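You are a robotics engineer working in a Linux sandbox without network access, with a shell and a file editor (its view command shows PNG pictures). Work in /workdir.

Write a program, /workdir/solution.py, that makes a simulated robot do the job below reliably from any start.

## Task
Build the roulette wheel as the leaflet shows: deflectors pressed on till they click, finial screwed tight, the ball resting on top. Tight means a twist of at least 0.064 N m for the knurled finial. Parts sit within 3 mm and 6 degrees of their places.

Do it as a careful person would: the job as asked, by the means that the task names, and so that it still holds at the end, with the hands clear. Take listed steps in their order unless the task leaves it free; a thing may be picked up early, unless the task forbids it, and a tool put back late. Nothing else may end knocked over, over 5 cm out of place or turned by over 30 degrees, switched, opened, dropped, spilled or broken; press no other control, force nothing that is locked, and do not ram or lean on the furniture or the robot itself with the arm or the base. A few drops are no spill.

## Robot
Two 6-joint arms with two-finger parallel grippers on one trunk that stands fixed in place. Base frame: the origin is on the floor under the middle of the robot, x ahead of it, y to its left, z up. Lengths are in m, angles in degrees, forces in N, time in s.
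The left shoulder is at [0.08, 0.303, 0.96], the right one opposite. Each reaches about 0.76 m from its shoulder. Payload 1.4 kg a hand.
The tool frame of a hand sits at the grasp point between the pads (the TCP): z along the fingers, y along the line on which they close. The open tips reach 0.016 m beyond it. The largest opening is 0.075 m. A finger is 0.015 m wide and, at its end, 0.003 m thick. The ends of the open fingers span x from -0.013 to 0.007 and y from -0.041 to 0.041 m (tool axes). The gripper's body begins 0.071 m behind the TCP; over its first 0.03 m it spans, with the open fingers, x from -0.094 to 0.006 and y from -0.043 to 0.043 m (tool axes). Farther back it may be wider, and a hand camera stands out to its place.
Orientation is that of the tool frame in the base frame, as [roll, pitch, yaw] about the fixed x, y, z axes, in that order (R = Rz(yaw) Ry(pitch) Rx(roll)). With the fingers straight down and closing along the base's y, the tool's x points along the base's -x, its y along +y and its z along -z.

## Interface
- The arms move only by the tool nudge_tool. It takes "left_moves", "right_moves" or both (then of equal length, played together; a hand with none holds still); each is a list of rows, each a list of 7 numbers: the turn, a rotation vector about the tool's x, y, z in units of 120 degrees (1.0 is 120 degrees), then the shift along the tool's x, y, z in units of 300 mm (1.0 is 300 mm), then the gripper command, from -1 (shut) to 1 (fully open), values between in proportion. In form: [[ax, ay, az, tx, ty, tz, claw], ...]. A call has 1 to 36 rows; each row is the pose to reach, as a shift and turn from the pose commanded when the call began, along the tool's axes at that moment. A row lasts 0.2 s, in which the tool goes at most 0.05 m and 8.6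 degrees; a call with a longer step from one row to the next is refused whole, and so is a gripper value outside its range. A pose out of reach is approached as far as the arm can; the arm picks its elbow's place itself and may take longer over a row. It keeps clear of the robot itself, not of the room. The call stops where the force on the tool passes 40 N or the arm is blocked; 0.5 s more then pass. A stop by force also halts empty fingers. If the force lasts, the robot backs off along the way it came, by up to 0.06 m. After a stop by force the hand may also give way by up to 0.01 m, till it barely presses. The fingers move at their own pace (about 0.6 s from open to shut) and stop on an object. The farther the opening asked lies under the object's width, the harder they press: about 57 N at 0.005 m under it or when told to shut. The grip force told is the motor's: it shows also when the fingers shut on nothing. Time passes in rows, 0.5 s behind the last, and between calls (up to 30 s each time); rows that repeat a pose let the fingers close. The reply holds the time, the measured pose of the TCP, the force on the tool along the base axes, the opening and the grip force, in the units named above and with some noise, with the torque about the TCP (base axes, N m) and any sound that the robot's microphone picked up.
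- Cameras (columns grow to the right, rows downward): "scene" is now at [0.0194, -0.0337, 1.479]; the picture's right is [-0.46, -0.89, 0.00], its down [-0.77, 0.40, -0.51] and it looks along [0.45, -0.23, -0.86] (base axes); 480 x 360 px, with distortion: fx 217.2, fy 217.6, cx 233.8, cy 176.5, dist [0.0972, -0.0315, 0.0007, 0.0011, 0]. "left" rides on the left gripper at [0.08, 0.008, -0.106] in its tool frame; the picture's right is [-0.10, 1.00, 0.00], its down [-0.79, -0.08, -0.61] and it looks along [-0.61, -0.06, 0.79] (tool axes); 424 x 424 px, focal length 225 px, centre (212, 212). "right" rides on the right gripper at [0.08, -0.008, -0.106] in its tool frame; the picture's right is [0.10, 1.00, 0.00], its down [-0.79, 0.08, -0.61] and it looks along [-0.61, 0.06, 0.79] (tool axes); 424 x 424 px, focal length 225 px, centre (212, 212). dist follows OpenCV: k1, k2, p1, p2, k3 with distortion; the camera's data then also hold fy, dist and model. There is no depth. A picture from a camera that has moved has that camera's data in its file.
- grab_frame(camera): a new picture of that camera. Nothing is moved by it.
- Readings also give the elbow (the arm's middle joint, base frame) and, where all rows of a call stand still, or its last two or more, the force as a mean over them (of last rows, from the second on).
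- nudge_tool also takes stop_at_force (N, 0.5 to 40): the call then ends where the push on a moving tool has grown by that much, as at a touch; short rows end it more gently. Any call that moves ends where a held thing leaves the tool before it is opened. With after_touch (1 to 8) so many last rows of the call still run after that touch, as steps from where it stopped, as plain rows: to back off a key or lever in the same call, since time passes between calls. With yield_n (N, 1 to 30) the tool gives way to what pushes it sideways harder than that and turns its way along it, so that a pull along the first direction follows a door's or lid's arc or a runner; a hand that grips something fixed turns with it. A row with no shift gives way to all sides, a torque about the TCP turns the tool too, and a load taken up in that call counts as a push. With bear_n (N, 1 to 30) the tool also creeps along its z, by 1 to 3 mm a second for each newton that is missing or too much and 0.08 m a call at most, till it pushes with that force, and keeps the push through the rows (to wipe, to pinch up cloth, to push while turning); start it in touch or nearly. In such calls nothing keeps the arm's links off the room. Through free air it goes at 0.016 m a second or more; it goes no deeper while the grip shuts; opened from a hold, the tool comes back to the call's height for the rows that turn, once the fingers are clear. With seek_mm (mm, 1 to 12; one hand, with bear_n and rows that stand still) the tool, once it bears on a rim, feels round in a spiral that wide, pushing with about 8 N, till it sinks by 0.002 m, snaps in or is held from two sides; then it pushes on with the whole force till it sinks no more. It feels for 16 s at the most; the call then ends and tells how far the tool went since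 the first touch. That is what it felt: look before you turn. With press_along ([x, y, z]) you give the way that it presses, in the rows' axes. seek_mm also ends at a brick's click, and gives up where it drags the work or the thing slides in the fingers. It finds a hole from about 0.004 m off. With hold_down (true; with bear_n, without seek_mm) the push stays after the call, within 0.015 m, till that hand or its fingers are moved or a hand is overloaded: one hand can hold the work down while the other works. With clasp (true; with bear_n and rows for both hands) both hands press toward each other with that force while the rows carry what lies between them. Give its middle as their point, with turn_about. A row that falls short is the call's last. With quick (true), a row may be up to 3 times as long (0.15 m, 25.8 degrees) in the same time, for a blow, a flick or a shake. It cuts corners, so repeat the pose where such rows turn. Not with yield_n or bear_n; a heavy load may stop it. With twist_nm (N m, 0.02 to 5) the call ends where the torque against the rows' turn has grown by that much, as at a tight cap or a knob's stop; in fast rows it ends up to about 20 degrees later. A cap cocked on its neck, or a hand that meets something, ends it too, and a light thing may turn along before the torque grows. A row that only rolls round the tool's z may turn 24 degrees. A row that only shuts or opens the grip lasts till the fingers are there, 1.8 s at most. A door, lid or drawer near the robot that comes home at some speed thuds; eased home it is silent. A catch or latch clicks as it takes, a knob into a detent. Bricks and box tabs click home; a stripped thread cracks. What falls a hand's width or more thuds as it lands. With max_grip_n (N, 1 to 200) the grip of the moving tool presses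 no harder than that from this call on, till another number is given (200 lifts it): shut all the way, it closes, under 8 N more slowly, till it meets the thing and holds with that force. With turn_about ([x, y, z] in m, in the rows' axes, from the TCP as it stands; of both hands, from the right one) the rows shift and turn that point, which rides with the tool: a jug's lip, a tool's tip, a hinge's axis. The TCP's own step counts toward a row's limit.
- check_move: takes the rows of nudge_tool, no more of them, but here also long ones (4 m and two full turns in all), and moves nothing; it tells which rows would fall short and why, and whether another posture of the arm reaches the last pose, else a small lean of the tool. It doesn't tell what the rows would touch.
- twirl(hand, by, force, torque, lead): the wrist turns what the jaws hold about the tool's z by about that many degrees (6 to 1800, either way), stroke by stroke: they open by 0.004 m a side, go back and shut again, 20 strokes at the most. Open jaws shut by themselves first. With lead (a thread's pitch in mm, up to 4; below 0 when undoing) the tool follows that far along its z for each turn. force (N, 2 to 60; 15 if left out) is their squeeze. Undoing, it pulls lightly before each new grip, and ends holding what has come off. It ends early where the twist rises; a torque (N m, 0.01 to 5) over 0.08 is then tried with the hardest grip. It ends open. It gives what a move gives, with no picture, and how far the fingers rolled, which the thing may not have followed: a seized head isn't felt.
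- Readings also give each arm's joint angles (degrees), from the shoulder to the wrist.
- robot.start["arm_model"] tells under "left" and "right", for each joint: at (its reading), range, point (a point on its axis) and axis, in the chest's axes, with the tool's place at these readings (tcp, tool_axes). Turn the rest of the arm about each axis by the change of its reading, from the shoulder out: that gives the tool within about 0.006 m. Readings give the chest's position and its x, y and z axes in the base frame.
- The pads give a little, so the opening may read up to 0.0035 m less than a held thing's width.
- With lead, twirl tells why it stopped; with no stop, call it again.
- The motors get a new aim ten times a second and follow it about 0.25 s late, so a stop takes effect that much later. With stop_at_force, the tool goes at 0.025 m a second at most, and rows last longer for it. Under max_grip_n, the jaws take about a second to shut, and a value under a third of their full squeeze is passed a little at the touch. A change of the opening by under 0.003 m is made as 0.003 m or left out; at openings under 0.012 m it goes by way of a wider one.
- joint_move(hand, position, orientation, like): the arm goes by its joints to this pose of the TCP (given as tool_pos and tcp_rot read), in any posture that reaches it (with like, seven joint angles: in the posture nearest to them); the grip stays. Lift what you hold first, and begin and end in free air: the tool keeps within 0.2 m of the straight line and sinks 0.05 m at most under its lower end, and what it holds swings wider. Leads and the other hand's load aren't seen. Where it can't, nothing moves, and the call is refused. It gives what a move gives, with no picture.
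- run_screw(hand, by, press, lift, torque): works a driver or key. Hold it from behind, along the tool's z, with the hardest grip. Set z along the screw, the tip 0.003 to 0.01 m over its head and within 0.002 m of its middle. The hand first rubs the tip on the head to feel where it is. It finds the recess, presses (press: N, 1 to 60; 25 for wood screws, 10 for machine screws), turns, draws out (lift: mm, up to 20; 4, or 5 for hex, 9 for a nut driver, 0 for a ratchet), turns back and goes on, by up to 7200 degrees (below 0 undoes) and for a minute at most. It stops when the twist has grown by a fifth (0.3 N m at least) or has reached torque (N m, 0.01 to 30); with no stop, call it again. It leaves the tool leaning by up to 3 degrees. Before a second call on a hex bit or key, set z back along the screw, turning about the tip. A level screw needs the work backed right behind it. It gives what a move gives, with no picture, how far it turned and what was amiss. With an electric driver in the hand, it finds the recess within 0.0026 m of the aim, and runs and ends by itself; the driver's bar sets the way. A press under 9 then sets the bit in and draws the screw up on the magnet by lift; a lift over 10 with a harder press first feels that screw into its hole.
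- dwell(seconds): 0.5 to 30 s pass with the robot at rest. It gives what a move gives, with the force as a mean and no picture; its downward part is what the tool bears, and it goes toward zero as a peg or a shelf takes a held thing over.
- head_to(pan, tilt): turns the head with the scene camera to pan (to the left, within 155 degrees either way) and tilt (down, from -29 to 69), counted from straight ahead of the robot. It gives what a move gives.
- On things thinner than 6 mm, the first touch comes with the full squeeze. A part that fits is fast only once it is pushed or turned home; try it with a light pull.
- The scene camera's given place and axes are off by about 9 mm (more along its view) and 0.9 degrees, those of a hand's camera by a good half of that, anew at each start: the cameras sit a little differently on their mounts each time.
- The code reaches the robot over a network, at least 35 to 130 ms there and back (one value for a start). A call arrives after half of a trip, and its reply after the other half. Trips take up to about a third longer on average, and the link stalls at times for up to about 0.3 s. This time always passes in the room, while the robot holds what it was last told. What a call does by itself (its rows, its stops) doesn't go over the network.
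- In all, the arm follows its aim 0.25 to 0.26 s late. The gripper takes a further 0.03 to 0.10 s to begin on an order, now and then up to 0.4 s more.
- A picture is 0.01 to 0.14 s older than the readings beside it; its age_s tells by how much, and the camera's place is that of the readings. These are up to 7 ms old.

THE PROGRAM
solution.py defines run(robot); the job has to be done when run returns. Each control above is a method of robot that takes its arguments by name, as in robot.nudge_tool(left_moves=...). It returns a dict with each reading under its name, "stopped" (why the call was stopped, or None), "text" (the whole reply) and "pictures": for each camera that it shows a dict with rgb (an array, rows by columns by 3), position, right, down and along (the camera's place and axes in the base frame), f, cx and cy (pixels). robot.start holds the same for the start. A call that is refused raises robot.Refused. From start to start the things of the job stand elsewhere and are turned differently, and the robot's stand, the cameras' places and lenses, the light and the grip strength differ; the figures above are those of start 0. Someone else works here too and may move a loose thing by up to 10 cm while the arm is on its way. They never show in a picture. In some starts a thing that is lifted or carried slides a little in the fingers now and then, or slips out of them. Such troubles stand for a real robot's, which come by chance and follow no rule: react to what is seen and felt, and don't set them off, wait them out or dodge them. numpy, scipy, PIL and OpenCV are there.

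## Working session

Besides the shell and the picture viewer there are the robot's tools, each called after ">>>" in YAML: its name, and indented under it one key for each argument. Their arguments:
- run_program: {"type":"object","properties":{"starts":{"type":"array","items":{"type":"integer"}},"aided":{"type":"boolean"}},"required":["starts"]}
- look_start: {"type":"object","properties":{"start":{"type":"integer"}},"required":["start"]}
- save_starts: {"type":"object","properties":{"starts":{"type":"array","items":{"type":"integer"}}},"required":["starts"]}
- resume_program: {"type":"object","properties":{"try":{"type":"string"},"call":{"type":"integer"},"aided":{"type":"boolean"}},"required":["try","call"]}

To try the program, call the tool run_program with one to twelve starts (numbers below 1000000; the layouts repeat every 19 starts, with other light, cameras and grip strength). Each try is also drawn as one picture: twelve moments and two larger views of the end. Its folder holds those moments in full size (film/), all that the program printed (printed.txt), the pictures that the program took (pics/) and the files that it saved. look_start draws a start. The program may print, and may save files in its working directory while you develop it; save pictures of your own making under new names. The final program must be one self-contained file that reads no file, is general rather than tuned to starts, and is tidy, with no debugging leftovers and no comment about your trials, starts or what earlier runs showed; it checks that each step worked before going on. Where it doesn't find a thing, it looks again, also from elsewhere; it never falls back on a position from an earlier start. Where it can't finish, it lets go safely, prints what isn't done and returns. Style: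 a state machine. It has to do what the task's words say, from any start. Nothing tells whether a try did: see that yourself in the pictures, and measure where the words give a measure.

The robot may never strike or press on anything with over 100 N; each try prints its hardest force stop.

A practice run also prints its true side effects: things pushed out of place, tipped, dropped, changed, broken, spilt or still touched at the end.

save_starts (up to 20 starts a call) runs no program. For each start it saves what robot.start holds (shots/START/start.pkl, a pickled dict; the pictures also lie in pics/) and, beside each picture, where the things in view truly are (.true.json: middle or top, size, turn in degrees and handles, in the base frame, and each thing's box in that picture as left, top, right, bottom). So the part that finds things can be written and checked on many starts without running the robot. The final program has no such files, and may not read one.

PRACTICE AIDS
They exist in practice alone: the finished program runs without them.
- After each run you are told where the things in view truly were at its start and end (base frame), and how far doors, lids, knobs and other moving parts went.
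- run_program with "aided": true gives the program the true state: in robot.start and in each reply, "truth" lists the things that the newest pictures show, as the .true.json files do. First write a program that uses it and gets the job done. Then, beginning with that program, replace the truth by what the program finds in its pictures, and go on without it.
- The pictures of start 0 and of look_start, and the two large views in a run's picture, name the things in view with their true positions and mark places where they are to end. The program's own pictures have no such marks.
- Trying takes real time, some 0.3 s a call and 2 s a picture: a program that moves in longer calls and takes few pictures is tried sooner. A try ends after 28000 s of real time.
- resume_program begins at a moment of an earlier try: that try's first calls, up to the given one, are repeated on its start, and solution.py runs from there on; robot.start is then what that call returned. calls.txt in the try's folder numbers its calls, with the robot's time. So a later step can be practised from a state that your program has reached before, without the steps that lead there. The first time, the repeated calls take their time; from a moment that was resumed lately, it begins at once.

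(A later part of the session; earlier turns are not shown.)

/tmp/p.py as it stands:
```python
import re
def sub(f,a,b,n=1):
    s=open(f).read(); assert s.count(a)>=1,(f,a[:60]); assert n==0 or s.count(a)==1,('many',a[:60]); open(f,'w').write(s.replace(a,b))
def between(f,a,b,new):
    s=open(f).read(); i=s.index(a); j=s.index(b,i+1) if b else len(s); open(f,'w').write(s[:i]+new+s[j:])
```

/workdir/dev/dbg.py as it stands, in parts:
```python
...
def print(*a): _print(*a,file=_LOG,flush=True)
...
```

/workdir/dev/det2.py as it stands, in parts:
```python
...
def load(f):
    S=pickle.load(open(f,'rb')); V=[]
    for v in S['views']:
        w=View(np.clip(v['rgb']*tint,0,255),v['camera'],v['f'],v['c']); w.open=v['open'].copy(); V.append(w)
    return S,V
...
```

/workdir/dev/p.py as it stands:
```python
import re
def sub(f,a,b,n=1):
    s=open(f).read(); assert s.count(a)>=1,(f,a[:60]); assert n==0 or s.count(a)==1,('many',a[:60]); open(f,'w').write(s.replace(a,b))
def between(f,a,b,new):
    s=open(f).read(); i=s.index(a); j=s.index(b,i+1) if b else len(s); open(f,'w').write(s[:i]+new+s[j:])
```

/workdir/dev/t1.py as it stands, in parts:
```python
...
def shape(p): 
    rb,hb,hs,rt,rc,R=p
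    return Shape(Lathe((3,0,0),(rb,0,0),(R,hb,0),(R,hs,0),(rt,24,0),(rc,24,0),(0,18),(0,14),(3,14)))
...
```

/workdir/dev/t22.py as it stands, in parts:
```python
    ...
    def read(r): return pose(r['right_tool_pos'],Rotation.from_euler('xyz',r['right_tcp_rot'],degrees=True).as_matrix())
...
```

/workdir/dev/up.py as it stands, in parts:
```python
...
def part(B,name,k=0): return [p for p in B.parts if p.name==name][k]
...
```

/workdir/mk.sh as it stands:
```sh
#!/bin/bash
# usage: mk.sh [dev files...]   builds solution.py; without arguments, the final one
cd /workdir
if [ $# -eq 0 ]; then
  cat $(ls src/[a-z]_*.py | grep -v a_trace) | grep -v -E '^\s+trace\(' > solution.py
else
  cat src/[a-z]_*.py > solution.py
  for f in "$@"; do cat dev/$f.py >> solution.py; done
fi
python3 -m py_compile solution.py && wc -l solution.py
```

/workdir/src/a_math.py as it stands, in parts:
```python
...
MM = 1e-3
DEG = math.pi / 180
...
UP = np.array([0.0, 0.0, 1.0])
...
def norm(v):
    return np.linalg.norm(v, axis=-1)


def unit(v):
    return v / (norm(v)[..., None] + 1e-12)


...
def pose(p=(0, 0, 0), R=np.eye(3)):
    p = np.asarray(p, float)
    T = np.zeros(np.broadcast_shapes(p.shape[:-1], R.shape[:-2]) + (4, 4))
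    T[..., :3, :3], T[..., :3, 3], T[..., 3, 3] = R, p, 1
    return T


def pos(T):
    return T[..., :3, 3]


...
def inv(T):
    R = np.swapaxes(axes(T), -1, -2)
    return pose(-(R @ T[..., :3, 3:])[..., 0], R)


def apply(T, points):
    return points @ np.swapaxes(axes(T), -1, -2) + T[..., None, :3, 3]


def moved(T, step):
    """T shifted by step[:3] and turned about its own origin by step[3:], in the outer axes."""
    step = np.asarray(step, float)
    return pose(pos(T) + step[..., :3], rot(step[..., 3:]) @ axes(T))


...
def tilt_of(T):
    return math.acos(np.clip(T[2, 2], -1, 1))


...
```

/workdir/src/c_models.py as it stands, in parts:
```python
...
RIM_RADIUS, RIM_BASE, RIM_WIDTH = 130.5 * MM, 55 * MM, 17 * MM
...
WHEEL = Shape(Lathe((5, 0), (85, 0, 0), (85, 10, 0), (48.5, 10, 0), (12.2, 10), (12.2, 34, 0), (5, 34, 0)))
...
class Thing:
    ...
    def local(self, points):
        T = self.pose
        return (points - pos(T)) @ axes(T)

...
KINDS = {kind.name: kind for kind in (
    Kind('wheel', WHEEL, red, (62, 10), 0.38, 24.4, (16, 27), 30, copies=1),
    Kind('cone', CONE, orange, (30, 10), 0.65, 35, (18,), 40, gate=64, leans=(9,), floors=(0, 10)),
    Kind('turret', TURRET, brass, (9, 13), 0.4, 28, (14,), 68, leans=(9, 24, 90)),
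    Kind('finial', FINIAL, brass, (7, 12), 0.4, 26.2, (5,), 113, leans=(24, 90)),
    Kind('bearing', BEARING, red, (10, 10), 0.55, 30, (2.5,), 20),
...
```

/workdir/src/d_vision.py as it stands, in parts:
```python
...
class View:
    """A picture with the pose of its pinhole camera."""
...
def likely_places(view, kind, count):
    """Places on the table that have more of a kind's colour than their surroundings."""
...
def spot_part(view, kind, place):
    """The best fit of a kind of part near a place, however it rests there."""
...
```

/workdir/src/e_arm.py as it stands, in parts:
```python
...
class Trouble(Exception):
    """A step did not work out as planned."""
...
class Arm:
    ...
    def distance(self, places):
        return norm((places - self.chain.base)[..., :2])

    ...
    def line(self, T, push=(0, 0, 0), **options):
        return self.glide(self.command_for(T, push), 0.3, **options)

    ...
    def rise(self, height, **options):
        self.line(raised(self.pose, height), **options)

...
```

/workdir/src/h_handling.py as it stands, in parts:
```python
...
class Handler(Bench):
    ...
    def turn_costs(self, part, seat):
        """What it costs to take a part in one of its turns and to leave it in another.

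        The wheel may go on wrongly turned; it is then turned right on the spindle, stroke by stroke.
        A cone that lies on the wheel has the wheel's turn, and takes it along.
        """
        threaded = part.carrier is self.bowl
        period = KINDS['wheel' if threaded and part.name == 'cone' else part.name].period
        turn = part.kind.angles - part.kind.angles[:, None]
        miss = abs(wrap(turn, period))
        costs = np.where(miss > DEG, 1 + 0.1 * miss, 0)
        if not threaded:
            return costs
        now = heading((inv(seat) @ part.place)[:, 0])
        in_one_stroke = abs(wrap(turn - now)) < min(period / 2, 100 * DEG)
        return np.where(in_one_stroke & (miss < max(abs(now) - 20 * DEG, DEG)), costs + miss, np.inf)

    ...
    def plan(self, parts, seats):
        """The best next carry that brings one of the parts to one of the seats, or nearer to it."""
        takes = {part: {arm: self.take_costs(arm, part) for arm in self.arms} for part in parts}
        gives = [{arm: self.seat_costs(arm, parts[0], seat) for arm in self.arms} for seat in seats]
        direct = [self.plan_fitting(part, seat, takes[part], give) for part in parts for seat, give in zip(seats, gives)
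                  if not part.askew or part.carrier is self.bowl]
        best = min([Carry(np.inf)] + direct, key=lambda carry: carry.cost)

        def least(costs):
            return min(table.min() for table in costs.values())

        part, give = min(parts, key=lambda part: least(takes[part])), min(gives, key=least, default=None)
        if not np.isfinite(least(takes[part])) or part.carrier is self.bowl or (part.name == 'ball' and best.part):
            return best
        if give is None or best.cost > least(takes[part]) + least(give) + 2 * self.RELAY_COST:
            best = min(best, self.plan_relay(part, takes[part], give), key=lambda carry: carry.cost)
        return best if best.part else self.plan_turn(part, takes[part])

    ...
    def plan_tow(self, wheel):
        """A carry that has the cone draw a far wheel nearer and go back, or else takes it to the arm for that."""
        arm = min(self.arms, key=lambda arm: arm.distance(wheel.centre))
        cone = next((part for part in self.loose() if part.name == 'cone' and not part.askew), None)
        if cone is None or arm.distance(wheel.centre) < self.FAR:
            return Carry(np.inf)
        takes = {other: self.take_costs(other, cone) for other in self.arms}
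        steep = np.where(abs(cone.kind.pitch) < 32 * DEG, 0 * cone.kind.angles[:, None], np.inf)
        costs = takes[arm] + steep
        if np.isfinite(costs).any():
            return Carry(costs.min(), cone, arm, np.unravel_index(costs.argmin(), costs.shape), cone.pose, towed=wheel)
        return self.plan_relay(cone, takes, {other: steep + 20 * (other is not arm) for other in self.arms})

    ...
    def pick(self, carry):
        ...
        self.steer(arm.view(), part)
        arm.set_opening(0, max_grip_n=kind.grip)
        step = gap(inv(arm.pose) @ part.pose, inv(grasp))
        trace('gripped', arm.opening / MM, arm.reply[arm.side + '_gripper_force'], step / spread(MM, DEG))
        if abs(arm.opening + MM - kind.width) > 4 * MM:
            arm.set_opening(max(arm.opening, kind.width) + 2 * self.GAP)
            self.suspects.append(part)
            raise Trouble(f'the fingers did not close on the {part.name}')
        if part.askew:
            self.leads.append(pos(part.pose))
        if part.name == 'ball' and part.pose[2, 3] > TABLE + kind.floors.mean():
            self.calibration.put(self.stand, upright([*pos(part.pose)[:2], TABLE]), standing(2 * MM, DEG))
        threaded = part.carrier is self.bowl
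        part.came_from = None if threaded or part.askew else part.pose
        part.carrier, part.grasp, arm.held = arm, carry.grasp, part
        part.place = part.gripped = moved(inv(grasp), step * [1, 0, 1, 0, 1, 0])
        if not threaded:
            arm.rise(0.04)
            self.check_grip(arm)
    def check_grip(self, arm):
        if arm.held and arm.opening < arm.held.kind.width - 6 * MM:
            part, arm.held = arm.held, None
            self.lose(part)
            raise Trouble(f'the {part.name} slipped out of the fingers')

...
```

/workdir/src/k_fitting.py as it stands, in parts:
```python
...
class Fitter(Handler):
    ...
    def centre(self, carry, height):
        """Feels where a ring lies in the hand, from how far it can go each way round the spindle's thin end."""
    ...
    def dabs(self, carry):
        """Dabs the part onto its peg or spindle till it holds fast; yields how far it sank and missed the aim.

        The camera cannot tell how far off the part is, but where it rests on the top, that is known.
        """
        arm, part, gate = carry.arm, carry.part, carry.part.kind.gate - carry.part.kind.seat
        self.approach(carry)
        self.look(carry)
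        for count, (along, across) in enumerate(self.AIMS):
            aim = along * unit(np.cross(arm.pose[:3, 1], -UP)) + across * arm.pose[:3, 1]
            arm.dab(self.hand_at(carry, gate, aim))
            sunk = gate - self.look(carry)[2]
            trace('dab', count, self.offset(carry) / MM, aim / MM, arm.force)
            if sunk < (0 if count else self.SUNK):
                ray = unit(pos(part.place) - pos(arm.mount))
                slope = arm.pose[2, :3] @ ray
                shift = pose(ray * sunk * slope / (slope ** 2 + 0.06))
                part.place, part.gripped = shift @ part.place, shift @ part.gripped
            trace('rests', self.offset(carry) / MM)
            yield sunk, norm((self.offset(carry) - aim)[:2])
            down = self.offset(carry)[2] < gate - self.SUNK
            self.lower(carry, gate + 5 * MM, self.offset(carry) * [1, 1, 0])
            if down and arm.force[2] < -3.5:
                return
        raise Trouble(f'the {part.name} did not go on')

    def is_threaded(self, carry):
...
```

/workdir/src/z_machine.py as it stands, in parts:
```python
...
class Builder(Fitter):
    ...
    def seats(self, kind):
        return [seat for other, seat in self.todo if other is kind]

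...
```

View /workdir/pics/z.png

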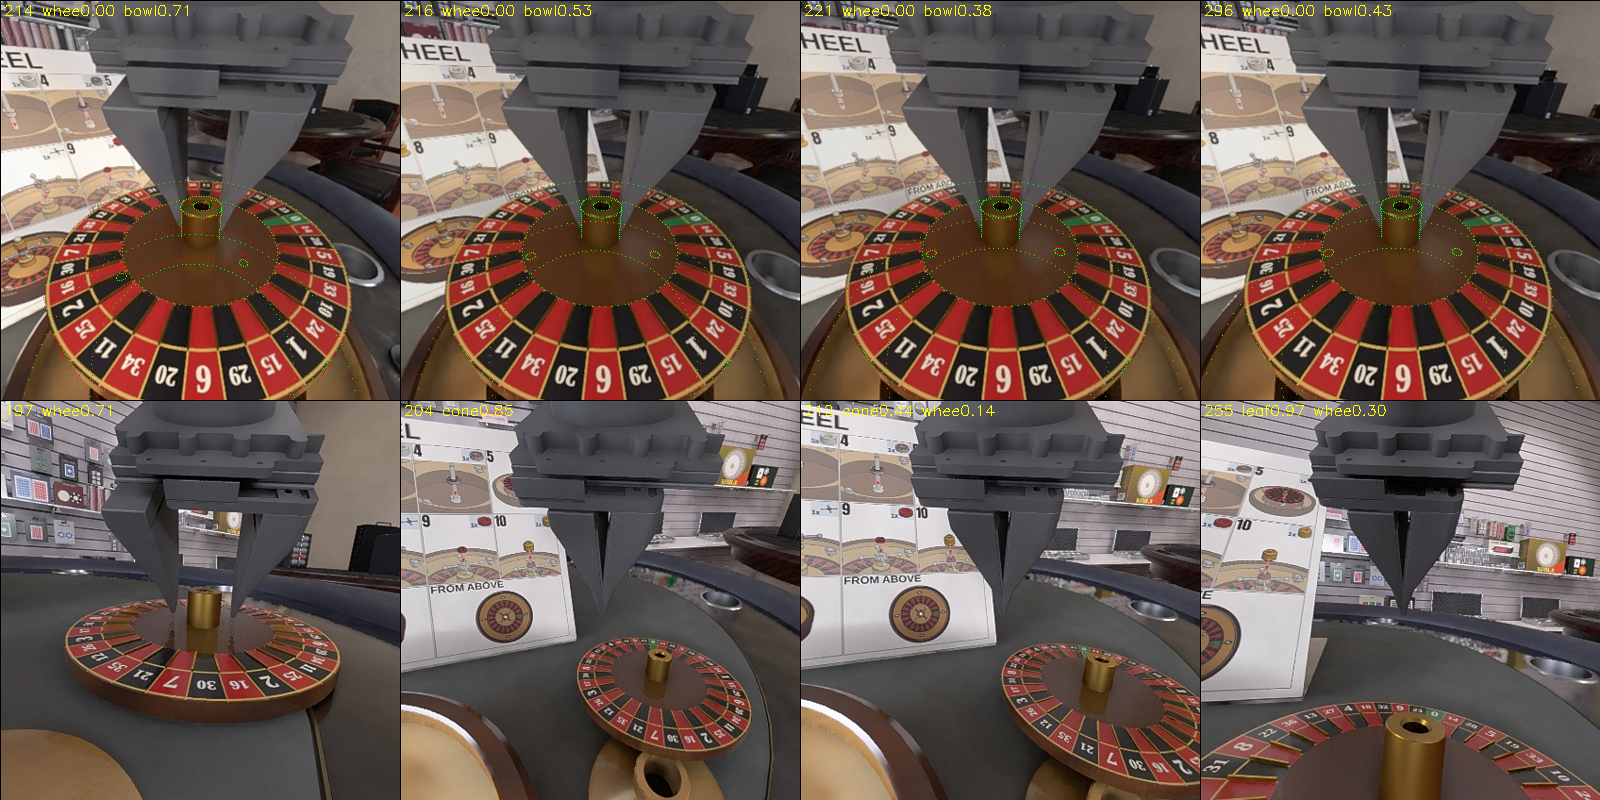

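```bash
cd /workdir && cat > dev/tr.py <<'E'
import pickle,sys,numpy as np
np.set_printoptions(suppress=True,precision=1)
st,log,marks=pickle.load(open(f'/workdir/runs/{sys.argv[1]}/log.pkl','rb'))
for n in map(int,sys.argv[3:]):
    T=log[n-1][2].get('truth') or []
    print(n,[(t['name'].split()[-1],(np.array(t['centre'])*1e3).round().tolist(),t['yaw'],t['tilt']) for t in T if any(k in t['name'] for k in sys.argv[2].split(','))])
E
python3 dev/tr.py 069_start96 bowl,wheel 8 10 20 197 209 214 216 221 231 253 263 269 279 290 296 758 769 793 821 836 846; python3 dev/tr.py 069_start112 cone,wheel 197 204 212; grep -n "^class Calibration" -A125 src/e_arm.py | head -110
```

```text
8 [('bowl', [393.0, -383.0, 797.0], -93.0, 0), ('wheel', [450.0, -681.0, 752.0], -89.0, 0)]
10 [('bowl', [431.0, -435.0, 797.0], -92.0, 0), ('wheel', [450.0, -681.0, 752.0], -89.0, 0)]
20 [('bowl', [453.0, -464.0, 797.0], -93.0, 0), ('wheel', [450.0, -681.0, 752.0], -89.0, 0)]
197 [('bowl', [453.0, -464.0, 797.0], -93.0, 0), ('wheel', [450.0, -681.0, 752.0], -89.0, 0)]
209 [('bowl', [453.0, -464.0, 797.0], -93.0, 0), ('wheel', [450.0, -681.0, 752.0], -89.0, 0)]
214 [('bowl', [441.0, -454.0, 797.0], -99.0, 0), ('wheel', [450.0, -463.0, 899.0], -129.0, 1)]
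216 [('bowl', [441.0, -454.0, 797.0], -99.0, 0), ('wheel', [452.0, -463.0, 887.0], -122.0, 1)]
221 [('bowl', [441.0, -454.0, 797.0], -99.0, 0), ('wheel', [453.0, -463.0, 876.0], -122.0, 1)]
231 [('bowl', [441.0, -454.0, 797.0], -99.0, 0), ('wheel', [453.0, -464.0, 876.0], -122.0, 1)]
253 [('bowl', [441.0, -454.0, 797.0], -99.0, 0), ('wheel', [452.0, -463.0, 875.0], -122.0, 1)]
263 [('bowl', [441.0, -454.0, 797.0], -99.0, 0), ('wheel', [455.0, -465.0, 875.0], -122.0, 1)]
269 [('bowl', [441.0, -454.0, 797.0], -99.0, 0), ('wheel', [452.0, -460.0, 876.0], -122.0, 1)]
279 [('bowl', [441.0, -454.0, 797.0], -99.0, 0), ('wheel', [454.0, -465.0, 875.0], -122.0, 1)]
290 [('bowl', [441.0, -454.0, 797.0], -99.0, 0), ('wheel', [453.0, -464.0, 875.0], -122.0, 1)]
296 [('bowl', [441.0, -454.0, 797.0], -99.0, 0), ('wheel', [452.0, -465.0, 875.0], -122.0, 1)]
758 [('bowl', [441.0, -454.0, 797.0], -99.0, 0), ('wheel', [450.0, -465.0, 901.0], -123.0, 0)]
769 [('bowl', [441.0, -454.0, 797.0], -99.0, 0), ('wheel', [451.0, -463.0, 875.0], -123.0, 1)]
793 [('bowl', [441.0, -454.0, 797.0], -99.0, 0), ('wheel', [451.0, -464.0, 876.0], -122.0, 0)]
821 [('bowl', [441.0, -454.0, 797.0], -99.0, 0), ('wheel', [443.0, -460.0, 876.0], -122.0, 3)]
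836 [('bowl', [441.0, -454.0, 797.0], -99.0, 0), ('wheel', [441.0, -455.0, 869.0], -122.0, 5)]
846 [('bowl', [441.0, -454.0, 797.0], -99.0, 0), ('wheel', [441.0, -454.0, 782.0], -124.0, 0)]
197 [('wheel', [588.0, -670.0, 752.0], -43.0, 0), ('cone', [509.0, -542.0, 749.0], 118.0, 0)]
204 [('wheel', [590.0, -591.0, 767.0], -31.0, 10), ('cone', [509.0, -542.0, 749.0], 118.0, 0)]
212 [('wheel', [590.0, -591.0, 767.0], -31.0, 10), ('cone', [509.0, -542.0, 749.0], 118.0, 0)]
9:class Calibration:
10-    """A Kalman filter over the errors of both arms' readings and the places of the things seen.
11-
12-    An arm's errors: six joint offsets, shift and tilt of its base, the give of three joints under
13-    weight, a step in the tool's frame, and what is left over in each joint at the present posture.
14-    """
15-    LEFT_OVER = np.full(6, 0.12 * DEG)
16-    SIGMAS = np.hstack([np.array([0.8, 0.6, 0.6, 2.5, 1.5, 4]) * DEG, [5 * MM] * 3, [0.3 * DEG, 0.5 * DEG],
17-                        [0.001, 0.002, 0.003], spread(0.8 * MM, 0.25 * DEG), LEFT_OVER])
18-    SIZE = len(SIGMAS)
19-
20-    def __init__(self):
21-        self.errors = np.zeros((2, self.SIZE))
22-        self.errors[:, 10:14] = -0.7 * DEG, 0.0008, 0, 0.0055
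23-        self.things, self.postures = [], np.zeros((2, 6))
24-        self.covariance = variances(self.SIGMAS, self.SIGMAS)
25-
26-    def span(self, item):
27-        if isinstance(item, Thing):
28-            return 2 * self.SIZE + 6 * self.things.index(item) + np.arange(6)
29-        return item.index * self.SIZE + np.arange(self.SIZE)
30-
31-    def put(self, thing, T, covariance):
32-        """Starts afresh with a thing at about this pose."""
33-        if thing not in self.things:
34-            self.things.append(thing)
35-            self.covariance = np.pad(self.covariance, (0, 6))
36-        span = self.span(thing)
37-        thing.carrier, thing.place = None, T
38-        self.covariance[span], self.covariance[:, span] = 0, 0
39-        self.covariance[np.ix_(span, span)] = covariance
40-
41-    def loosen(self, thing):
42-        """Allows that a thing was nudged, or does not rest quite flat."""
43-        span = self.span(thing)
44-        self.covariance[span, span] += np.array([4 * MM, 4 * MM, 0.8 * MM, 0.7 * DEG, 0.7 * DEG, 2 * DEG]) ** 2
45-
46-    def hand(self, arm, q, errors=None):
47-        """The true pose of the tool at these angles of the joints."""
48-        e = self.errors[arm.index] if errors is None else errors
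49-        bent = q + e[..., :6] + e[..., 20:]
50-        bent[..., 1:4] += e[..., 11:14] * arm.chain.weight_torques(q)[..., 1:4]
51-        base = pose(arm.chain.base + e[..., 6:9], rot(e[..., 9:11] @ np.eye(2, 3))) @ pose(-arm.chain.base)
52-        return base @ arm.chain.forward(bent) @ pose(e[..., 14:17], rot(e[..., 17:20]))
53-
54-    def visit(self, arm, q):
55-        """Turns to another posture: what was left over at the last one fades as the joints move on."""
56-        keep, rest = math.exp(-norm(q - self.postures[arm.index]) / (40 * DEG)), self.span(arm)[-6:]
57-        self.postures[arm.index] = q
58-        self.errors[arm.index, -6:] *= keep
59-        self.covariance[rest] *= keep
60-        self.covariance[:, rest] *= keep
61-        self.covariance[rest, rest] += (1 - keep ** 2) * self.LEFT_OVER ** 2
62-
63-    def slopes(self, view, thing):
64-        """How a thing seems to step in a view with each of the unknowns."""
65-        hands = self.hand(view.arm, view.links, self.errors[view.arm.index] + 1e-5 * np.eye(self.SIZE))
66-        slopes = np.zeros((6, len(self.covariance)))
67-        slopes[:, self.span(view.arm)] = gap(view.hand @ inv(hands) @ thing.pose, thing.pose).T / 1e-5
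68-        slopes[:, self.span(thing)] = np.eye(6)
69-        return slopes
70-
71-    def doubt(self, view, thing):
72-        """How far from its pose a thing may seem to be in a view."""
73-        view.recall()
74-        slopes = self.slopes(view, thing)
75-        return slopes @ self.covariance @ slopes.T + misreading(view.eye, thing)
76-
77-    def surprise(self, view, thing, found):
78-        step = gap(found.pose, thing.pose)
79-        return step @ np.linalg.solve(self.doubt(view, thing), step)
80-
81-    def learn(self, view, thing, found):
82-        """Takes in a fit that began from the thing's pose and its doubt."""
83-        doubt = self.doubt(view, thing)
84-        gain = self.covariance @ self.slopes(view, thing).T @ np.linalg.inv(doubt)
85-        change = gain @ gap(found.pose, thing.pose)
86-        self.covariance -= gain @ (doubt - found.covariance) @ gain.T
87-        self.errors += change[:2 * self.SIZE].reshape(2, -1)
88-        for other, step in zip(self.things, change[2 * self.SIZE:].reshape(-1, 6)):
89-            if other.place is not None and not other.carrier:
90-                other.place = moved(other.place, step)
91-        view.recall()
92-
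93-    def save(self):
94-        return self.errors.copy(), self.covariance.copy(), self.postures.copy(), [t.place for t in self.things]
95-
96-    def restore(self, saved):
97-        self.errors, self.covariance, self.postures, places = saved
98-        for thing, place in zip(self.things, places):
99-            thing.place = place
100-
101-
102-class HandView(View):
103-    """A picture of a hand's camera, which keeps the posture that it was taken in."""
104-
105-    def __init__(self, arm, picture):
106-        super().__init__(picture['rgb'], None, picture['f'], (picture['cx'] - 0.5, picture['cy'] - 0.5))
107-        self.arm, self.links, self.opening = arm, arm.links, arm.opening
108-        self.recall()
109-
110-    def recall(self):
111-        """Brings the camera's pose up to date with the calibration."""
112-        self.arm.calibration.visit(self.arm, self.links)
113-        self.hand = self.arm.calibration.hand(self.arm, self.links)
114-        self.camera = self.hand @ self.arm.mount
115-
116-    def without_hand(self):
117-        self.recall()
118-        for corners in sides(FINGER.corners, self.opening) + [PALM.corners]:
```

```bash
cd /workdir && sed -n '/^def judged/,/^def pockets/p' src/d_vision.py; sed -n '/def look_for_parts/,$p' src/f_bench.py | head -150
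```

```text
def judged(view, kind, found):
    """Corrects the score of a fit where edges alone mislead.

    The brass parts have much the same edges, but differ in their outlines.  A ring seen edge-on fits
    any straight line, so its colour must fill it.  Bare metal must fit better where it is than beside it.
    """
    if kind.paint is brass and found.count:
        found.score += 2 * (overlap(view, kind, found.pose) - 0.75)
    if kind.paint in (red, white) and found.count and tilt_of(found.pose) > 4 * DEG:
        found.score *= np.clip((overlap(view, kind, found.pose) - 0.5) / 0.2, 0, 1)
    if kind.paint is jagged and found.count:
        beside = 0.012 * level(np.arange(48) * 7.5 * DEG)
        found.score -= max(view.score_shifts(view.outline(kind.shape, found.pose), found.pose, beside, 0.7).max(), 0)
    return found


def likely_places(view, kind, count):
    """Places on the table that have more of a kind's colour than their surroundings."""
    paint, ring = np.float32(kind.paint(view.image)), level(np.arange(20) * math.pi / 10)
    places = grid(view.eye[0] + steps(0.36, 3 * MM), view.eye[1] + steps(0.36, 3 * MM), [TABLE])
    places = places[view.takes_in(places)]

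    def mean(radius):
        pixels = view.project(places[:, None] + radius * ring + kind.ring[1] * UP)
        shown = view.shows(pixels)
        return (sample(paint, pixels)[..., 0] * shown).sum(1) / np.maximum(shown.sum(1), 1), shown.mean(1)

    (inner, inner_shown), (outer, outer_shown) = mean(kind.ring[0]), mean(kind.radius + 8 * MM)
    contrast = (inner - outer) * (inner_shown > 0.55) * (outer_shown > 0.25)
    for _ in range(count):
        if contrast.max(initial=0) > 0.4:
            place = places[contrast.argmax()]
            contrast[norm(places - place) < np.clip(kind.radius, 0.02, 0.04)] = 0
            yield place


def spot_part(view, kind, place):
    """The best fit of a kind of part near a place, however it rests there."""
    span = np.clip(0.6 * kind.shape.reach, 7 * MM, 15 * MM)
    shifts = grid(steps(span, 1.2 * MM), steps(span, 1.2 * MM), [0])
    every = np.clip(view.focal * kind.shape.reach / norm(view.eye - place) / 8, 2, 9)

    def coarse(T):
        scores = view.score_shifts(view.outline(kind.shape, T, every=every, whole=True), T, shifts, 1.0)
        return scores.max(), pose(pos(T) + shifts[scores.argmax()], axes(T))

    def fine(T, lean):
        found = fit([(view, kind.shape)], T, T, variances([4 * MM, 4 * MM, 3 * MM, lean, lean, 10 * DEG]),
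                    (2.5, 1.5, 1.5))
        found.score *= min(1, found.count / (0.7 * len(view.outline(kind.shape, found.pose, whole=True))))
        return judged(view, kind, found)

    def best(flat):
        starts = sorted(map(coarse, kind.rests(place, flat)), key=lambda start: -start[0])
        return max((fine(T, (1 if flat else 8) * DEG) for _, T in starts[:2]), key=lambda found: found.score)

    flat = best(True)
    leaning = best(False) if kind.leans else flat
    return leaning if leaning.score > flat.score + 0.1 and tilt_of(leaning.pose) > 4 * DEG else flat


def pockets(view, T, paint):
    def look_for_parts(self, centre, radius, within):
        """Looks for the parts whose places are unknown, round a place."""
        views = self.scan(centre, radius, within)
        for kind in KINDS.values():
            self.look_for(kind, views)
        self.ground += [apply(thing.pose, thing.shape.points)[:, :2] for thing in self.things()]
        self.border = ConvexHull(np.vstack(self.ground)).equations

    def sighted(self, view, part, T):
        """Starts afresh with a part that a view seems to show at this pose."""
        self.put(part, T, 0.03)
        found = fit([(view, part.shape)], T, part.pose, self.calibration.doubt(view, part), (1.5, 1.5))
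        self.accept(view, part, found, 0)

    def confirm(self, part, T, first, views):
        """Takes a part to be where the first view seems to show it, if two more or a close one agree."""
        self.put(part, T, 0.03)
        saved = self.calibration.save()
        self.sighted(first, part, T)
        others = [view for view in views if view is not first and view.share_in_sight(part) > 0.6]
        votes = [self.see(view, part) for view in sorted(others, key=lambda view: norm(view.eye - part.centre))[:3]]
        trace('try', part.name, part.centre, tilt_of(part.pose) / DEG, votes)
        confirmed = votes.count(True) > 1 and not part.askew
        try:
            for turn in () if confirmed else (0, 50 * DEG):
                view = self.masked(self.close_view(first.arm, part, turn), part)
                found = view.spot(part.kind, part.centre * [1, 1, 0] + TABLE * UP)
                trace('close', found.score)
                if found.score > part.kind.least:
                    self.sighted(view, part, view.hand @ found.pose)
                confirmed = found.score > part.kind.least or self.see(view, part)
                if confirmed:
                    views.append(view)
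                if confirmed or found.score < self.HINT * part.kind.least:
                    break
        except Trouble as trouble:
            print(f'No close look at a possible {part.name}: {trouble}')
        if not confirmed:
            self.calibration.restore(saved)
            part.place = None
            return False
        trace('found', part.name, part.centre, tilt_of(part.pose) / DEG)
        for view in views:
            view.recall()
            self.mask(view, part)
        return True

    def put(self, part, T, shift):
        """Notes that a part lies on the table at about this pose; flat, unless it plainly leans."""
        part.inspected, part.tried = False, []
        turn = 12 * DEG if 1 < part.kind.copies < 36 else 0.1 * DEG
        if tilt_of(T) > 4 * DEG:
            T = raised(T, TABLE - apply(T, part.shape.points)[:, 2].min())
            return self.calibration.put(part, T, variances([shift, shift, 2 * MM, 4 * DEG, 4 * DEG, 4 * DEG]))
        floors = TABLE + part.kind.floors
        self.calibration.put(part, upright([*pos(T)[:2], floors[abs(floors - T[2, 3]).argmin()]], heading(T[:, 0])),
                             standing(shift, turn, min(np.ptp(floors), shift / 2) / 2))
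```

```bash
cd /workdir && sed -n 1,20p src/c_models.py; sed -n '/    def spot_bowl(self)/,/# ---- finding the parts/p' src/f_bench.py | head -110; sed -n '/    def travel/,/    def viewpoints/p' src/f_bench.py; sed -n '/    def look_for(self/,/    def look_for_parts/p' src/f_bench.py
```

```text
# ----------------------------------------------------------------- the kit, the leaflet, the hand

QUARTERS = np.arange(4) * math.pi / 2
PEG_RADIUS, PEG_BASE, SHOULDER, SPINDLE_TOP = 104 * MM, 50.4 * MM, 113 * MM, 124 * MM
RIM_RADIUS, RIM_BASE, RIM_WIDTH = 130.5 * MM, 55 * MM, 17 * MM

DISH = Lathe((0, 0), (120, 0), (136, 15), (139, 40), (139, 60), (132, 65), (124.2, 62, 1),
             (122, 53), (87.5, 43.8, -1), (87.5, 8), (0, 8), sides=False)
SPINDLE = Lathe((0, 8), (5, 8), (5, 112), (3, 114), (3, 124), (0, 124), sides=False)
PEGS = [(Lathe((0, -1), (5.55, -1), (5.55, 0, 0), (0, 0)), pose(PEG_RADIUS * level(a) + PEG_BASE * UP))
        for a in QUARTERS]
BOWL = Shape(DISH, SPINDLE, *PEGS)
BARE_BOWL, PEGS_ALONE = Shape(DISH), Shape(*PEGS)
LEAFLET = Shape(Block(box((-210, 210), (-96.5, 96.5), (0,)) + box((-210, 210), (56.5,), (265,)), 0.02))
PLATE = Shape(Block(grid([-1, 1], [-1, 1], [0.97, 1]) * PLATE_CORNER / MM, 0.02))

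SPACER = Shape(Lathe((5.1, 0), (11.1, 0, 0), (11.2, 11.8, 0), (5.1, 11.4, -1)))
BEARING = Shape(Lathe((5, 0), (15.2, 0), (15.2, 10, 0), (11.9, 10, 0), (7.4, 10, 0), (4.9, 9.4, 0)))
    def spot_bowl(self):
        """The bowl and the leaflet, as the head's camera sees them."""
        self.use(None)
        first = self.robot.start['head pan, tilt'][0]
        for turn in (0, -30, 30, -60, 60):
            view = self.head_look(first + turn, 50)
            place, score = spot_bowl(view)
            if score > 0.42:
                if self.calibrated:
                    return place, self.leaflet.pose
                leaflet, contrast = spot_leaflet(view, place)
                if contrast > 0.25:
                    return place, leaflet
        raise Trouble('the bowl and the leaflet were not found')

    def find_bowl(self):
        """Finds the bowl from afar, then exactly.  At first, its side that faces the leaflet is the back."""
        place, leaflet = self.spot_bowl()
        if not self.calibrated:
            self.calibration.put(self.leaflet, leaflet, standing(0.015, 3 * DEG))
        front = self.bowl if self.calibrated else self.leaflet
        self.calibration.put(self.bowl, upright([*place[:2], TABLE], heading(front.pose[:, 0])),
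                             standing(0.015, 12 * DEG))
        if self.calibrated:
            arm = min(self.calibrated, key=lambda arm: arm.distance(place))
            if not self.see_bowl(self.look_at(arm, place + 0.05 * UP, 0.27, pitch=10 * DEG)):
                raise Trouble('the bowl is not where it seemed to be')
        else:
            self.arm_for(place)
            self.leaflet.place = moved(leaflet, [*(pos(self.bowl.pose) - place)[:2], 0, 0, 0, 0])
        self.bowl_found = True

    def calibrate(self, arm):
        """Finds the camera's place on the hand and the arm's errors, from looks into the bowl."""
        if arm in self.calibrated:
            return
        self.use(arm)
        centre = pos(self.bowl.pose) + 0.05 * UP
        radial, views = heading(centre - arm.chain.base), []
        for turn, pitch, distance in ((0, 10, 0.27), (-50, 10, 0.24), (50, 10, 0.24), (0, 30, 0.23)):
            goal = next(self.viewpoints(arm, centre, distance, radial + turn * DEG, pitch * DEG), None)
            if goal is not None:
                self.travel(arm, goal)
                views.append(arm.picture())
        saved, (arm.mount, score) = self.calibration.save(), fit_mount(arm.first_mount, views)
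        if score < 0.4 or not all(self.see_bowl(view.without_hand()) for view in views):
            self.calibration.restore(saved)
            self.bowl_found = False
            raise Trouble(f'the {arm.side} camera did not see the bowl where it was')
        self.calibrated.add(arm)

    # ---- finding the parts
    def travel(self, arm, goal, margin=0.022, pace=1.0):
        """Takes the hand to a true pose, over and round whatever is in the way."""
        self.use(arm)
        things = self.things()

        def room(q):
            return arm.clearance(self.calibration.hand(arm, q), things, floor=0.025)

        def is_free(a, b, least):
            count = 3 + int(abs(b - a).max() / (2.5 * DEG))
            return np.all(room(np.linspace(a, b, count)) > least)

        (exits, exit_costs), (entries, entry_costs) = self.detours(arm, arm.pose), self.detours(arm, goal)
        first, last = exits[0], entries[0]
        if arm.chain.slack(last) < 0:
            raise Trouble('a pose is out of reach')
        near_start, near_goal = (min(margin, room(q) - 2 * MM) for q in (first, last))
        short = norm(pos(goal) - pos(arm.pose)) < 0.08
        if is_free(first, last, min(near_start, near_goal) if short else margin):
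            return arm.swing(last, pace=pace)
        exit_room, entry_room = room(exits), room(entries)
        for k in np.argsort(np.add.outer(exit_costs, entry_costs), axis=None):
            i, j = divmod(k, len(entries))
            if (min(exit_room[i], entry_room[j]) > margin and is_free(first, exits[i], near_start)
                    and is_free(entries[j], last, near_goal) and is_free(exits[i], entries[j], margin)):
                for q in [exits[i]] * bool(i) + [entries[j]] * bool(j):
                    arm.swing(q, pace)
                return arm.swing(last, pace)
        raise Trouble('no free way for the hand')

    # ---- looking

    def viewpoints(self, arm, target, distance, yaw=None, pitch=0.0, aim=18 * DEG):
    def look_for(self, kind, views):
        """Looks for the lost parts of a kind in the views, and in the close ones that are added on the way."""
        lost = [part for part in self.parts if part.kind is kind and part.place is None]
        tried, searched = list(self.mistaken.get(kind, [])), 0
        while lost and searched < len(views) < 50:
            sightings = [(view, view.spot(kind, place)) for view in views[searched:]
                         for place in likely_places(view.without_hand(), kind, 8 if kind.paint is jagged else 3)]
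            searched = len(views)
            for view, found in sorted(sightings, key=lambda sighting: -sighting[1].score):
                view.recall()
                T = view.hand @ found.pose
                if (lost and found.score > self.HINT * kind.least and all(norm(pos(T) - at) > 0.012 for at in tried)
                        and view.shows(view.project(apply(T, kind.shape.centre[None])))[0]):
                    tried.append(pos(T))
                    if self.confirm(lost[-1], T, view, views):
                        lost.pop()

    def look_for_parts(self, centre, radius, within):
```

```bash
cd /workdir && python3 - <<'E'
exec(open('dev/p.py').read())
f='src/c_models.py'
sub(f,"(16, 27), 30, copies=1),","(16, 27), 30, copies=1, leans=(9, 22)),")
sub(f,"RIM_RADIUS, RIM_BASE, RIM_WIDTH = 130.5 * MM, 55 * MM, 17 * MM","BOWL_RADIUS, RIM_RADIUS, RIM_BASE, RIM_WIDTH = 139 * MM, 130.5 * MM, 55 * MM, 17 * MM")
f='src/d_vision.py'
sub(f,"    if kind.paint in (red, white) and found.count and tilt_of(found.pose) > 4 * DEG:","    if kind.name in ('spacer', 'collar') and found.count and tilt_of(found.pose) > 4 * DEG:")
f='src/h_handling.py'
sub(f,"                  if not part.askew or part.carrier is self.bowl]","                  if not part.askew or part.carrier is self.bowl or part.name == 'wheel']")
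sub(f,"        if cone is None or arm.distance(wheel.centre) < self.FAR:","        if cone is None or wheel.askew or arm.distance(wheel.centre) < self.FAR:")
s=open(f).read(); i=s.index("        threaded = part.carrier is self.bowl\n        part.came_from"); print(s[i:i+700])
E
grep -n "leans=" src/c_models.py | cut -c1-60; grep -n "def on_choose" -A22 src/z_machine.py
```

```text
        threaded = part.carrier is self.bowl
        part.came_from = None if threaded or part.askew else part.pose
        part.carrier, part.grasp, arm.held = arm, carry.grasp, part
        part.place = part.gripped = moved(inv(grasp), step * [1, 0, 1, 0, 1, 0])
        if not threaded:
            arm.rise(0.04)
            self.check_grip(arm)

    def check_grip(self, arm):
        if arm.held and arm.opening < arm.held.kind.width - 6 * MM:
            part, arm.held = arm.held, None
            self.lose(part)
            raise Trouble(f'the {part.name} slipped out of the fingers')

    def lose(self, part):
        self.leads.append(pos(part.pose) * [1, 1, 0] + TABLE * UP)
        par
186:    Kind('wheel', WHEEL, red, (62, 10), 0.38, 24.4, (16,
187:    Kind('cone', CONE, orange, (30, 10), 0.65, 35, (18,)
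188:    Kind('turret', TURRET, brass, (9, 13), 0.4, 28, (14,
189:    Kind('finial', FINIAL, brass, (7, 12), 0.4, 26.2, (5
191:    Kind('collar', COLLAR, red, (7.5, 7), 0.65, 20, (2,)
193:    Kind('spacer', SPACER, white, (8, 12), 0.8, 22, (2.5
80:    def on_choose(self):
81-        if not self.todo or self.carries > self.MOST_CARRIES:
82-            return State.FINISH
83-        holding = any(arm.held for arm in self.arms)
84-        if not self.bowl_found and not (holding and self.troubles > 1):
85-            return State.FIND_BOWL
86-        if self.border is None:
87-            return State.SURVEY
88-        if self.carry and self.carry.part.carrier is self.bowl and not self.carry.part.inspected:
89-            return State.VERIFY
90-        if self.leads and not holding:
91-            return State.SEARCH
92-        self.carry = carry = next((carry for carry in self.options(self.todo[0][0]) if carry.part), None)
93-        if carry is None:
94-            return State.SEARCH
95-        if carry.part is self.bowl:
96-            return State.SHIFT_BOWL
97-        trace('carry', carry.part.name, carry.cost, carry.arm and carry.arm.side, carry.arm and (carry.part.kind.pitch[carry.grasp[1]] / DEG), 'seat' if carry.seat is not None else 'table', None if carry.goal is None else pos(carry.goal))
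98-        if carry.part.carrier in self.arms:
99-            return State.SET_DOWN if carry.seat is None else State.FIT
100-        return State.PICK if carry.part.inspected else State.INSPECT
101-
102-    def on_search(self):
```

```bash
cd /workdir && python3 - <<'E'
exec(open('dev/p.py').read())
f='src/d_vision.py'
sub(f,"    if kind.name in ('spacer', 'collar') and found.count and","    if kind.paint in (red, white) and kind.name != 'wheel' and found.count and")
f='src/h_handling.py'
sub(f,'''        threaded = part.carrier is self.bowl
        part.came_from = None if threaded or part.askew else part.pose
        part.carrier, part.grasp, arm.held = arm, carry.grasp, part
        part.place = part.gripped = moved(inv(grasp), step * [1, 0, 1, 0, 1, 0])
        if not threaded:
            arm.rise(0.04)
            self.check_grip(arm)
''','''        threaded, out = part.carrier is self.bowl, self.way_out(part)
        part.came_from = None if threaded or part.askew else pose(out) @ part.pose
        part.carrier, part.grasp, arm.held = arm, carry.grasp, part
        part.place = part.gripped = moved(inv(grasp), step * [1, 0, 1, 0, 1, 0])
        if out.any():
            arm.line(pose(out + 4 * MM * UP) @ arm.pose, touching=True)
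        if not threaded:
            arm.rise(0.04)
            self.check_grip(arm)

    def way_out(self, part):
        """The shift that draws a part from under the bowl's bulging wall, so that it can be lifted."""
        away = (part.centre - pos(self.bowl.pose)) * [1, 1, 0]
        under = BOWL_RADIUS - norm(self.bowl.local(apply(part.pose, part.shape.points))[:, :2]).min()
        return (under + 6 * MM) * unit(away) if under > -2 * MM and norm(away) > RIM_RADIUS else np.zeros(3)
''')
f='src/k_fitting.py'
sub(f,'''        raise Trouble(f'the {part.name} did not go on')
''','''        if part.name == 'wheel':    # It hides the bowl, which may have been moved.
            self.bowl_found = False
        raise Trouble(f'the {part.name} did not go on')
''')
f='src/z_machine.py'
sub(f,'''        holding = any(arm.held for arm in self.arms)
        if not self.bowl_found and not (holding and self.troubles > 1):
''','''        holding = [arm.held.name for arm in self.arms if arm.held]
        if not self.bowl_found and not (holding and self.troubles > 1 or 'wheel' in holding):
''')
sub(f,'''            if part.askew:
                yield self.plan([part], self.seats(part.kind))
''','''            if part.askew and part.name != 'wheel':
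                yield self.plan([part], self.seats(part.kind))
''')
E
cat > dev/t_lw.py <<'E'
exec(open('/workdir/dev/env.py').read())
from multiprocessing import Pool
def one(a):
    run,calls=a
    st,log,marks=pickle.load(open(f'/workdir/runs/{run}/log.pkl','rb')); out=[]
    for n in calls or [m[0] for m in marks if m[1]=='wheel' and m[5]>0.4][:3]:
        M=[m for m in marks if m[0]==n]; r=log[n-1][2]; p=list(r['pictures'].values())[0]
        v=View(p['rgb'],M[0][2],p['f'],(p['cx']-.5,p['cy']-.5)); w=[(t['centre'],t['tilt']) for t in r['truth'] if 'numbered' in t['name']]
        for place in likely_places(v,KINDS['wheel'],1):
            t=time.time(); f=spot_part(v,KINDS['wheel'],place); out.append((run,n,place[:2].round(3).tolist(),round(f.score,2),f.count,apply(f.pose,WHEEL.centre[None])[0].round(3).tolist(),round(tilt_of(f.pose)/DEG,1),w,round(time.time()-t,1)))
    return out
if __name__=='__main__':
    for o in Pool(4).imap(one,[('069_start112',[204,206,212,216,255,278,285])]+[(f'069_start{s}',None) for s in (0,4,96,100,108)]):
        for x in o: print(*x)
E
python3 dev/t_lw.py
```

```text
069_start112 204 [0.58, -0.607] 0.79 295 [0.581, -0.599, 0.765] 10.2 [([0.59, -0.591, 0.767], 10)] 0.5
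069_start112 206 [0.585, -0.602] 0.78 249 [0.584, -0.599, 0.767] 9.9 [([0.59, -0.591, 0.767], 10)] 0.5
069_start112 212 [0.601, -0.606] 0.57 271 [0.585, -0.601, 0.764] 9.9 [([0.59, -0.591, 0.767], 10)] 0.5
069_start112 216 [0.592, -0.594] 0.67 262 [0.584, -0.599, 0.767] 10.4 [([0.59, -0.591, 0.767], 10)] 0.4
069_start112 255 [0.602, -0.605] 0.28 214 [0.604, -0.611, 0.751] 0.4 [([0.59, -0.591, 0.767], 10)] 0.4
069_start112 278 [0.583, -0.602] 0.8 296 [0.583, -0.6, 0.765] 10.3 [([0.59, -0.591, 0.767], 10)] 0.2
069_start112 285 [0.585, -0.61] 0.75 281 [0.583, -0.601, 0.765] 10.3 [([0.59, -0.591, 0.767], 10)] 0.2
069_start0 27 [0.492, -0.646] 1.0 209 [0.5, -0.649, 0.75] 0.5 [([0.505, -0.65, 0.752], 0)] 0.5
069_start0 17 [0.501, -0.645] 0.61 278 [0.499, -0.647, 0.751] 0.1 [([0.505, -0.65, 0.752], 0)] 0.4
069_start0 51 [0.504, -0.624] 0.32 219 [0.491, -0.638, 0.765] 10.0 [([0.505, -0.65, 0.752], 0)] 0.4
069_start4 33 [0.463, -0.695] 0.86 237 [0.466, -0.696, 0.75] 0.5 [([0.463, -0.694, 0.752], 0)] 0.5
069_start4 17 [0.479, -0.687] 0.56 270 [0.467, -0.698, 0.75] 0.8 [([0.463, -0.694, 0.752], 0)] 0.4
069_start4 49 [0.459, -0.694] 0.72 179 [0.466, -0.698, 0.746] 0.5 [([0.463, -0.694, 0.752], 0)] 0.4
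069_start96 49 [0.464, -0.686] 0.79 241 [0.456, -0.678, 0.753] 0.6 [([0.45, -0.681, 0.752], 0)] 0.5
069_start96 33 [0.463, -0.685] 0.77 296 [0.457, -0.678, 0.752] 0.6 [([0.45, -0.681, 0.752], 0)] 0.4
069_start96 61 [0.463, -0.683] 0.71 298 [0.455, -0.678, 0.752] 0.5 [([0.45, -0.681, 0.752], 0)] 0.5
069_start100 25 [0.511, -0.663] 0.91 244 [0.5, -0.675, 0.754] 0.7 [([0.497, -0.67, 0.752], 0)] 0.4
069_start100 31 [0.506, -0.681] 0.94 222 [0.5, -0.673, 0.753] 0.8 [([0.497, -0.67, 0.752], 0)] 0.5
069_start100 18 [0.496, -0.679] 0.57 268 [0.499, -0.673, 0.752] 0.6 [([0.497, -0.67, 0.752], 0)] 0.2
069_start108 42 [0.775, -0.121] 0.64 161 [0.771, -0.136, 0.751] 0.3 [([0.772, -0.138, 0.752], 0)] 0.2
069_start108 53 [0.65, -0.123] 0.12 208 [0.641, -0.124, 0.752] 0.6 [([0.772, -0.138, 0.752], 0)] 0.4
```

```bash
cd /workdir && ./mk.sh dbg only_twist
```

```text
2524 solution.py
```

>>> run_program:
  starts: [112,96]
  aided: true

```text
start 112: the program ran to its end; ended at 562 s after 334 calls; force stops 0; side effects: none; picture: runs/070_start112/film.png
truly, at the start (base frame, m): roulette bowl middle [0.475, -0.33, 0.797], turned -90.0 degrees; ball bearing middle [0.348, -0.518, 0.74], turned -33.0 degrees; numbered wheel middle [0.588, -0.67, 0.752], turned -43.0 degrees; wooden cone middle [0.581, -0.073, 0.758], turned -162.0 degrees; brass turret middle [0.38, -0.074, 0.747], turned -2.0 degrees; cross handle middle [0.554, -0.106, 0.741], turned -104.0 degrees; red collar middle [0.554, 0.029, 0.738], turned 55.0 degrees; roulette ball middle [0.421, -0.549, 0.753], turned -83.0 degrees; knurled finial middle [0.408, 0.003, 0.747], turned -118.0 degrees; diamond deflector middle [0.481, 0.035, 0.74], turned 83.0 degrees; diamond deflector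 middle [0.656, -0.066, 0.74], turned 4.0 degrees; diamond deflector middle [0.542, 0.112, 0.74], turned -130.0 degrees; diamond deflector middle [0.475, -0.056, 0.74], turned -163.0 degrees; ball stand middle [0.421, -0.549, 0.741], turned -83.0 degrees; price card middle [0.628, 0.675, 0.96], turned -62.0 degrees
truly, at the end (base frame, m): roulette bowl middle [0.475, -0.33, 0.797], turned -90.0 degrees; ball bearing middle [0.475, -0.33, 0.76], turned -57.0 degrees; numbered wheel middle [0.475, -0.33, 0.782], turned -88.0 degrees; wooden cone middle [0.476, -0.33, 0.789], turned -43.0 degrees; brass turret middle [0.38, -0.074, 0.747], turned -2.0 degrees; cross handle middle [0.554, -0.106, 0.74], turned -104.0 degrees; red collar middle [0.554, 0.029, 0.738], turned 55.0 degrees; roulette ball middle [0.421, -0.549, 0.753], turned -83.0 degrees; knurled finial middle [0.408, 0.003, 0.747], turned -118.0 degrees; diamond deflector middle [0.481, 0.035, 0.74], turned 83.0 degrees; diamond deflector middle [0.475, -0.056, 0.74], turned -163.0 degrees; ball stand middle [0.421, -0.549, 0.741], turned -83.0 degrees
left [] cpu 117

start 96: the program ran to its end; ended at 524 s after 312 calls; force stops 0; side effects: none; picture: runs/070_start96/film.png
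truly, at the start (base frame, m): roulette bowl middle [0.393, -0.383, 0.797], turned -93.0 degrees; ball bearing middle [0.295, -0.694, 0.74], turned 114.0 degrees; numbered wheel middle [0.45, -0.681, 0.752], turned -89.0 degrees; wooden cone middle [0.556, -0.096, 0.755], turned 133.0 degrees; brass turret middle [0.492, 0.017, 0.747], turned -102.0 degrees; cross handle middle [0.532, -0.16, 0.741], turned -102.0 degrees; red collar middle [0.507, 0.053, 0.738], turned 150.0 degrees; roulette ball middle [0.262, -0.577, 0.753], turned -104.0 degrees; knurled finial middle [0.385, -0.049, 0.747], turned -178.0 degrees; diamond deflector middle [0.411, -0.189, 0.74], turned -124.0 degrees; diamond deflector middle [0.393, 0.051, 0.74], turned 53.0 degrees; diamond deflector middle [0.374, -0.143, 0.74], turned 102.0 degrees; ball stand middle [0.262, -0.577, 0.741], turned -104.0 degrees; brown chip carrier middle [0.506, 0.67, 0.87], turned -60.0 degrees; price card middle [0.672, 0.545, 0.837], turned -60.0 degrees
truly, at the end (base frame, m): roulette bowl middle [0.393, -0.383, 0.797], turned -93.0 degrees; numbered wheel middle [0.392, -0.383, 0.782], turned -94.0 degrees; wooden cone middle [0.392, -0.383, 0.789], turned 91.0 degrees; brass turret middle [0.492, 0.017, 0.747], turned -102.0 degrees; cross handle middle [0.532, -0.16, 0.74], turned -101.0 degrees; red collar middle [0.507, 0.053, 0.738], turned 150.0 degrees; roulette ball middle [0.262, -0.577, 0.753], turned -104.0 degrees; knurled finial middle [0.385, -0.049, 0.747], turned -178.0 degrees; diamond deflector middle [0.393, 0.051, 0.74], turned 53.0 degrees; ball stand middle [0.262, -0.577, 0.741], turned -104.0 degrees
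left [] cpu 104
```

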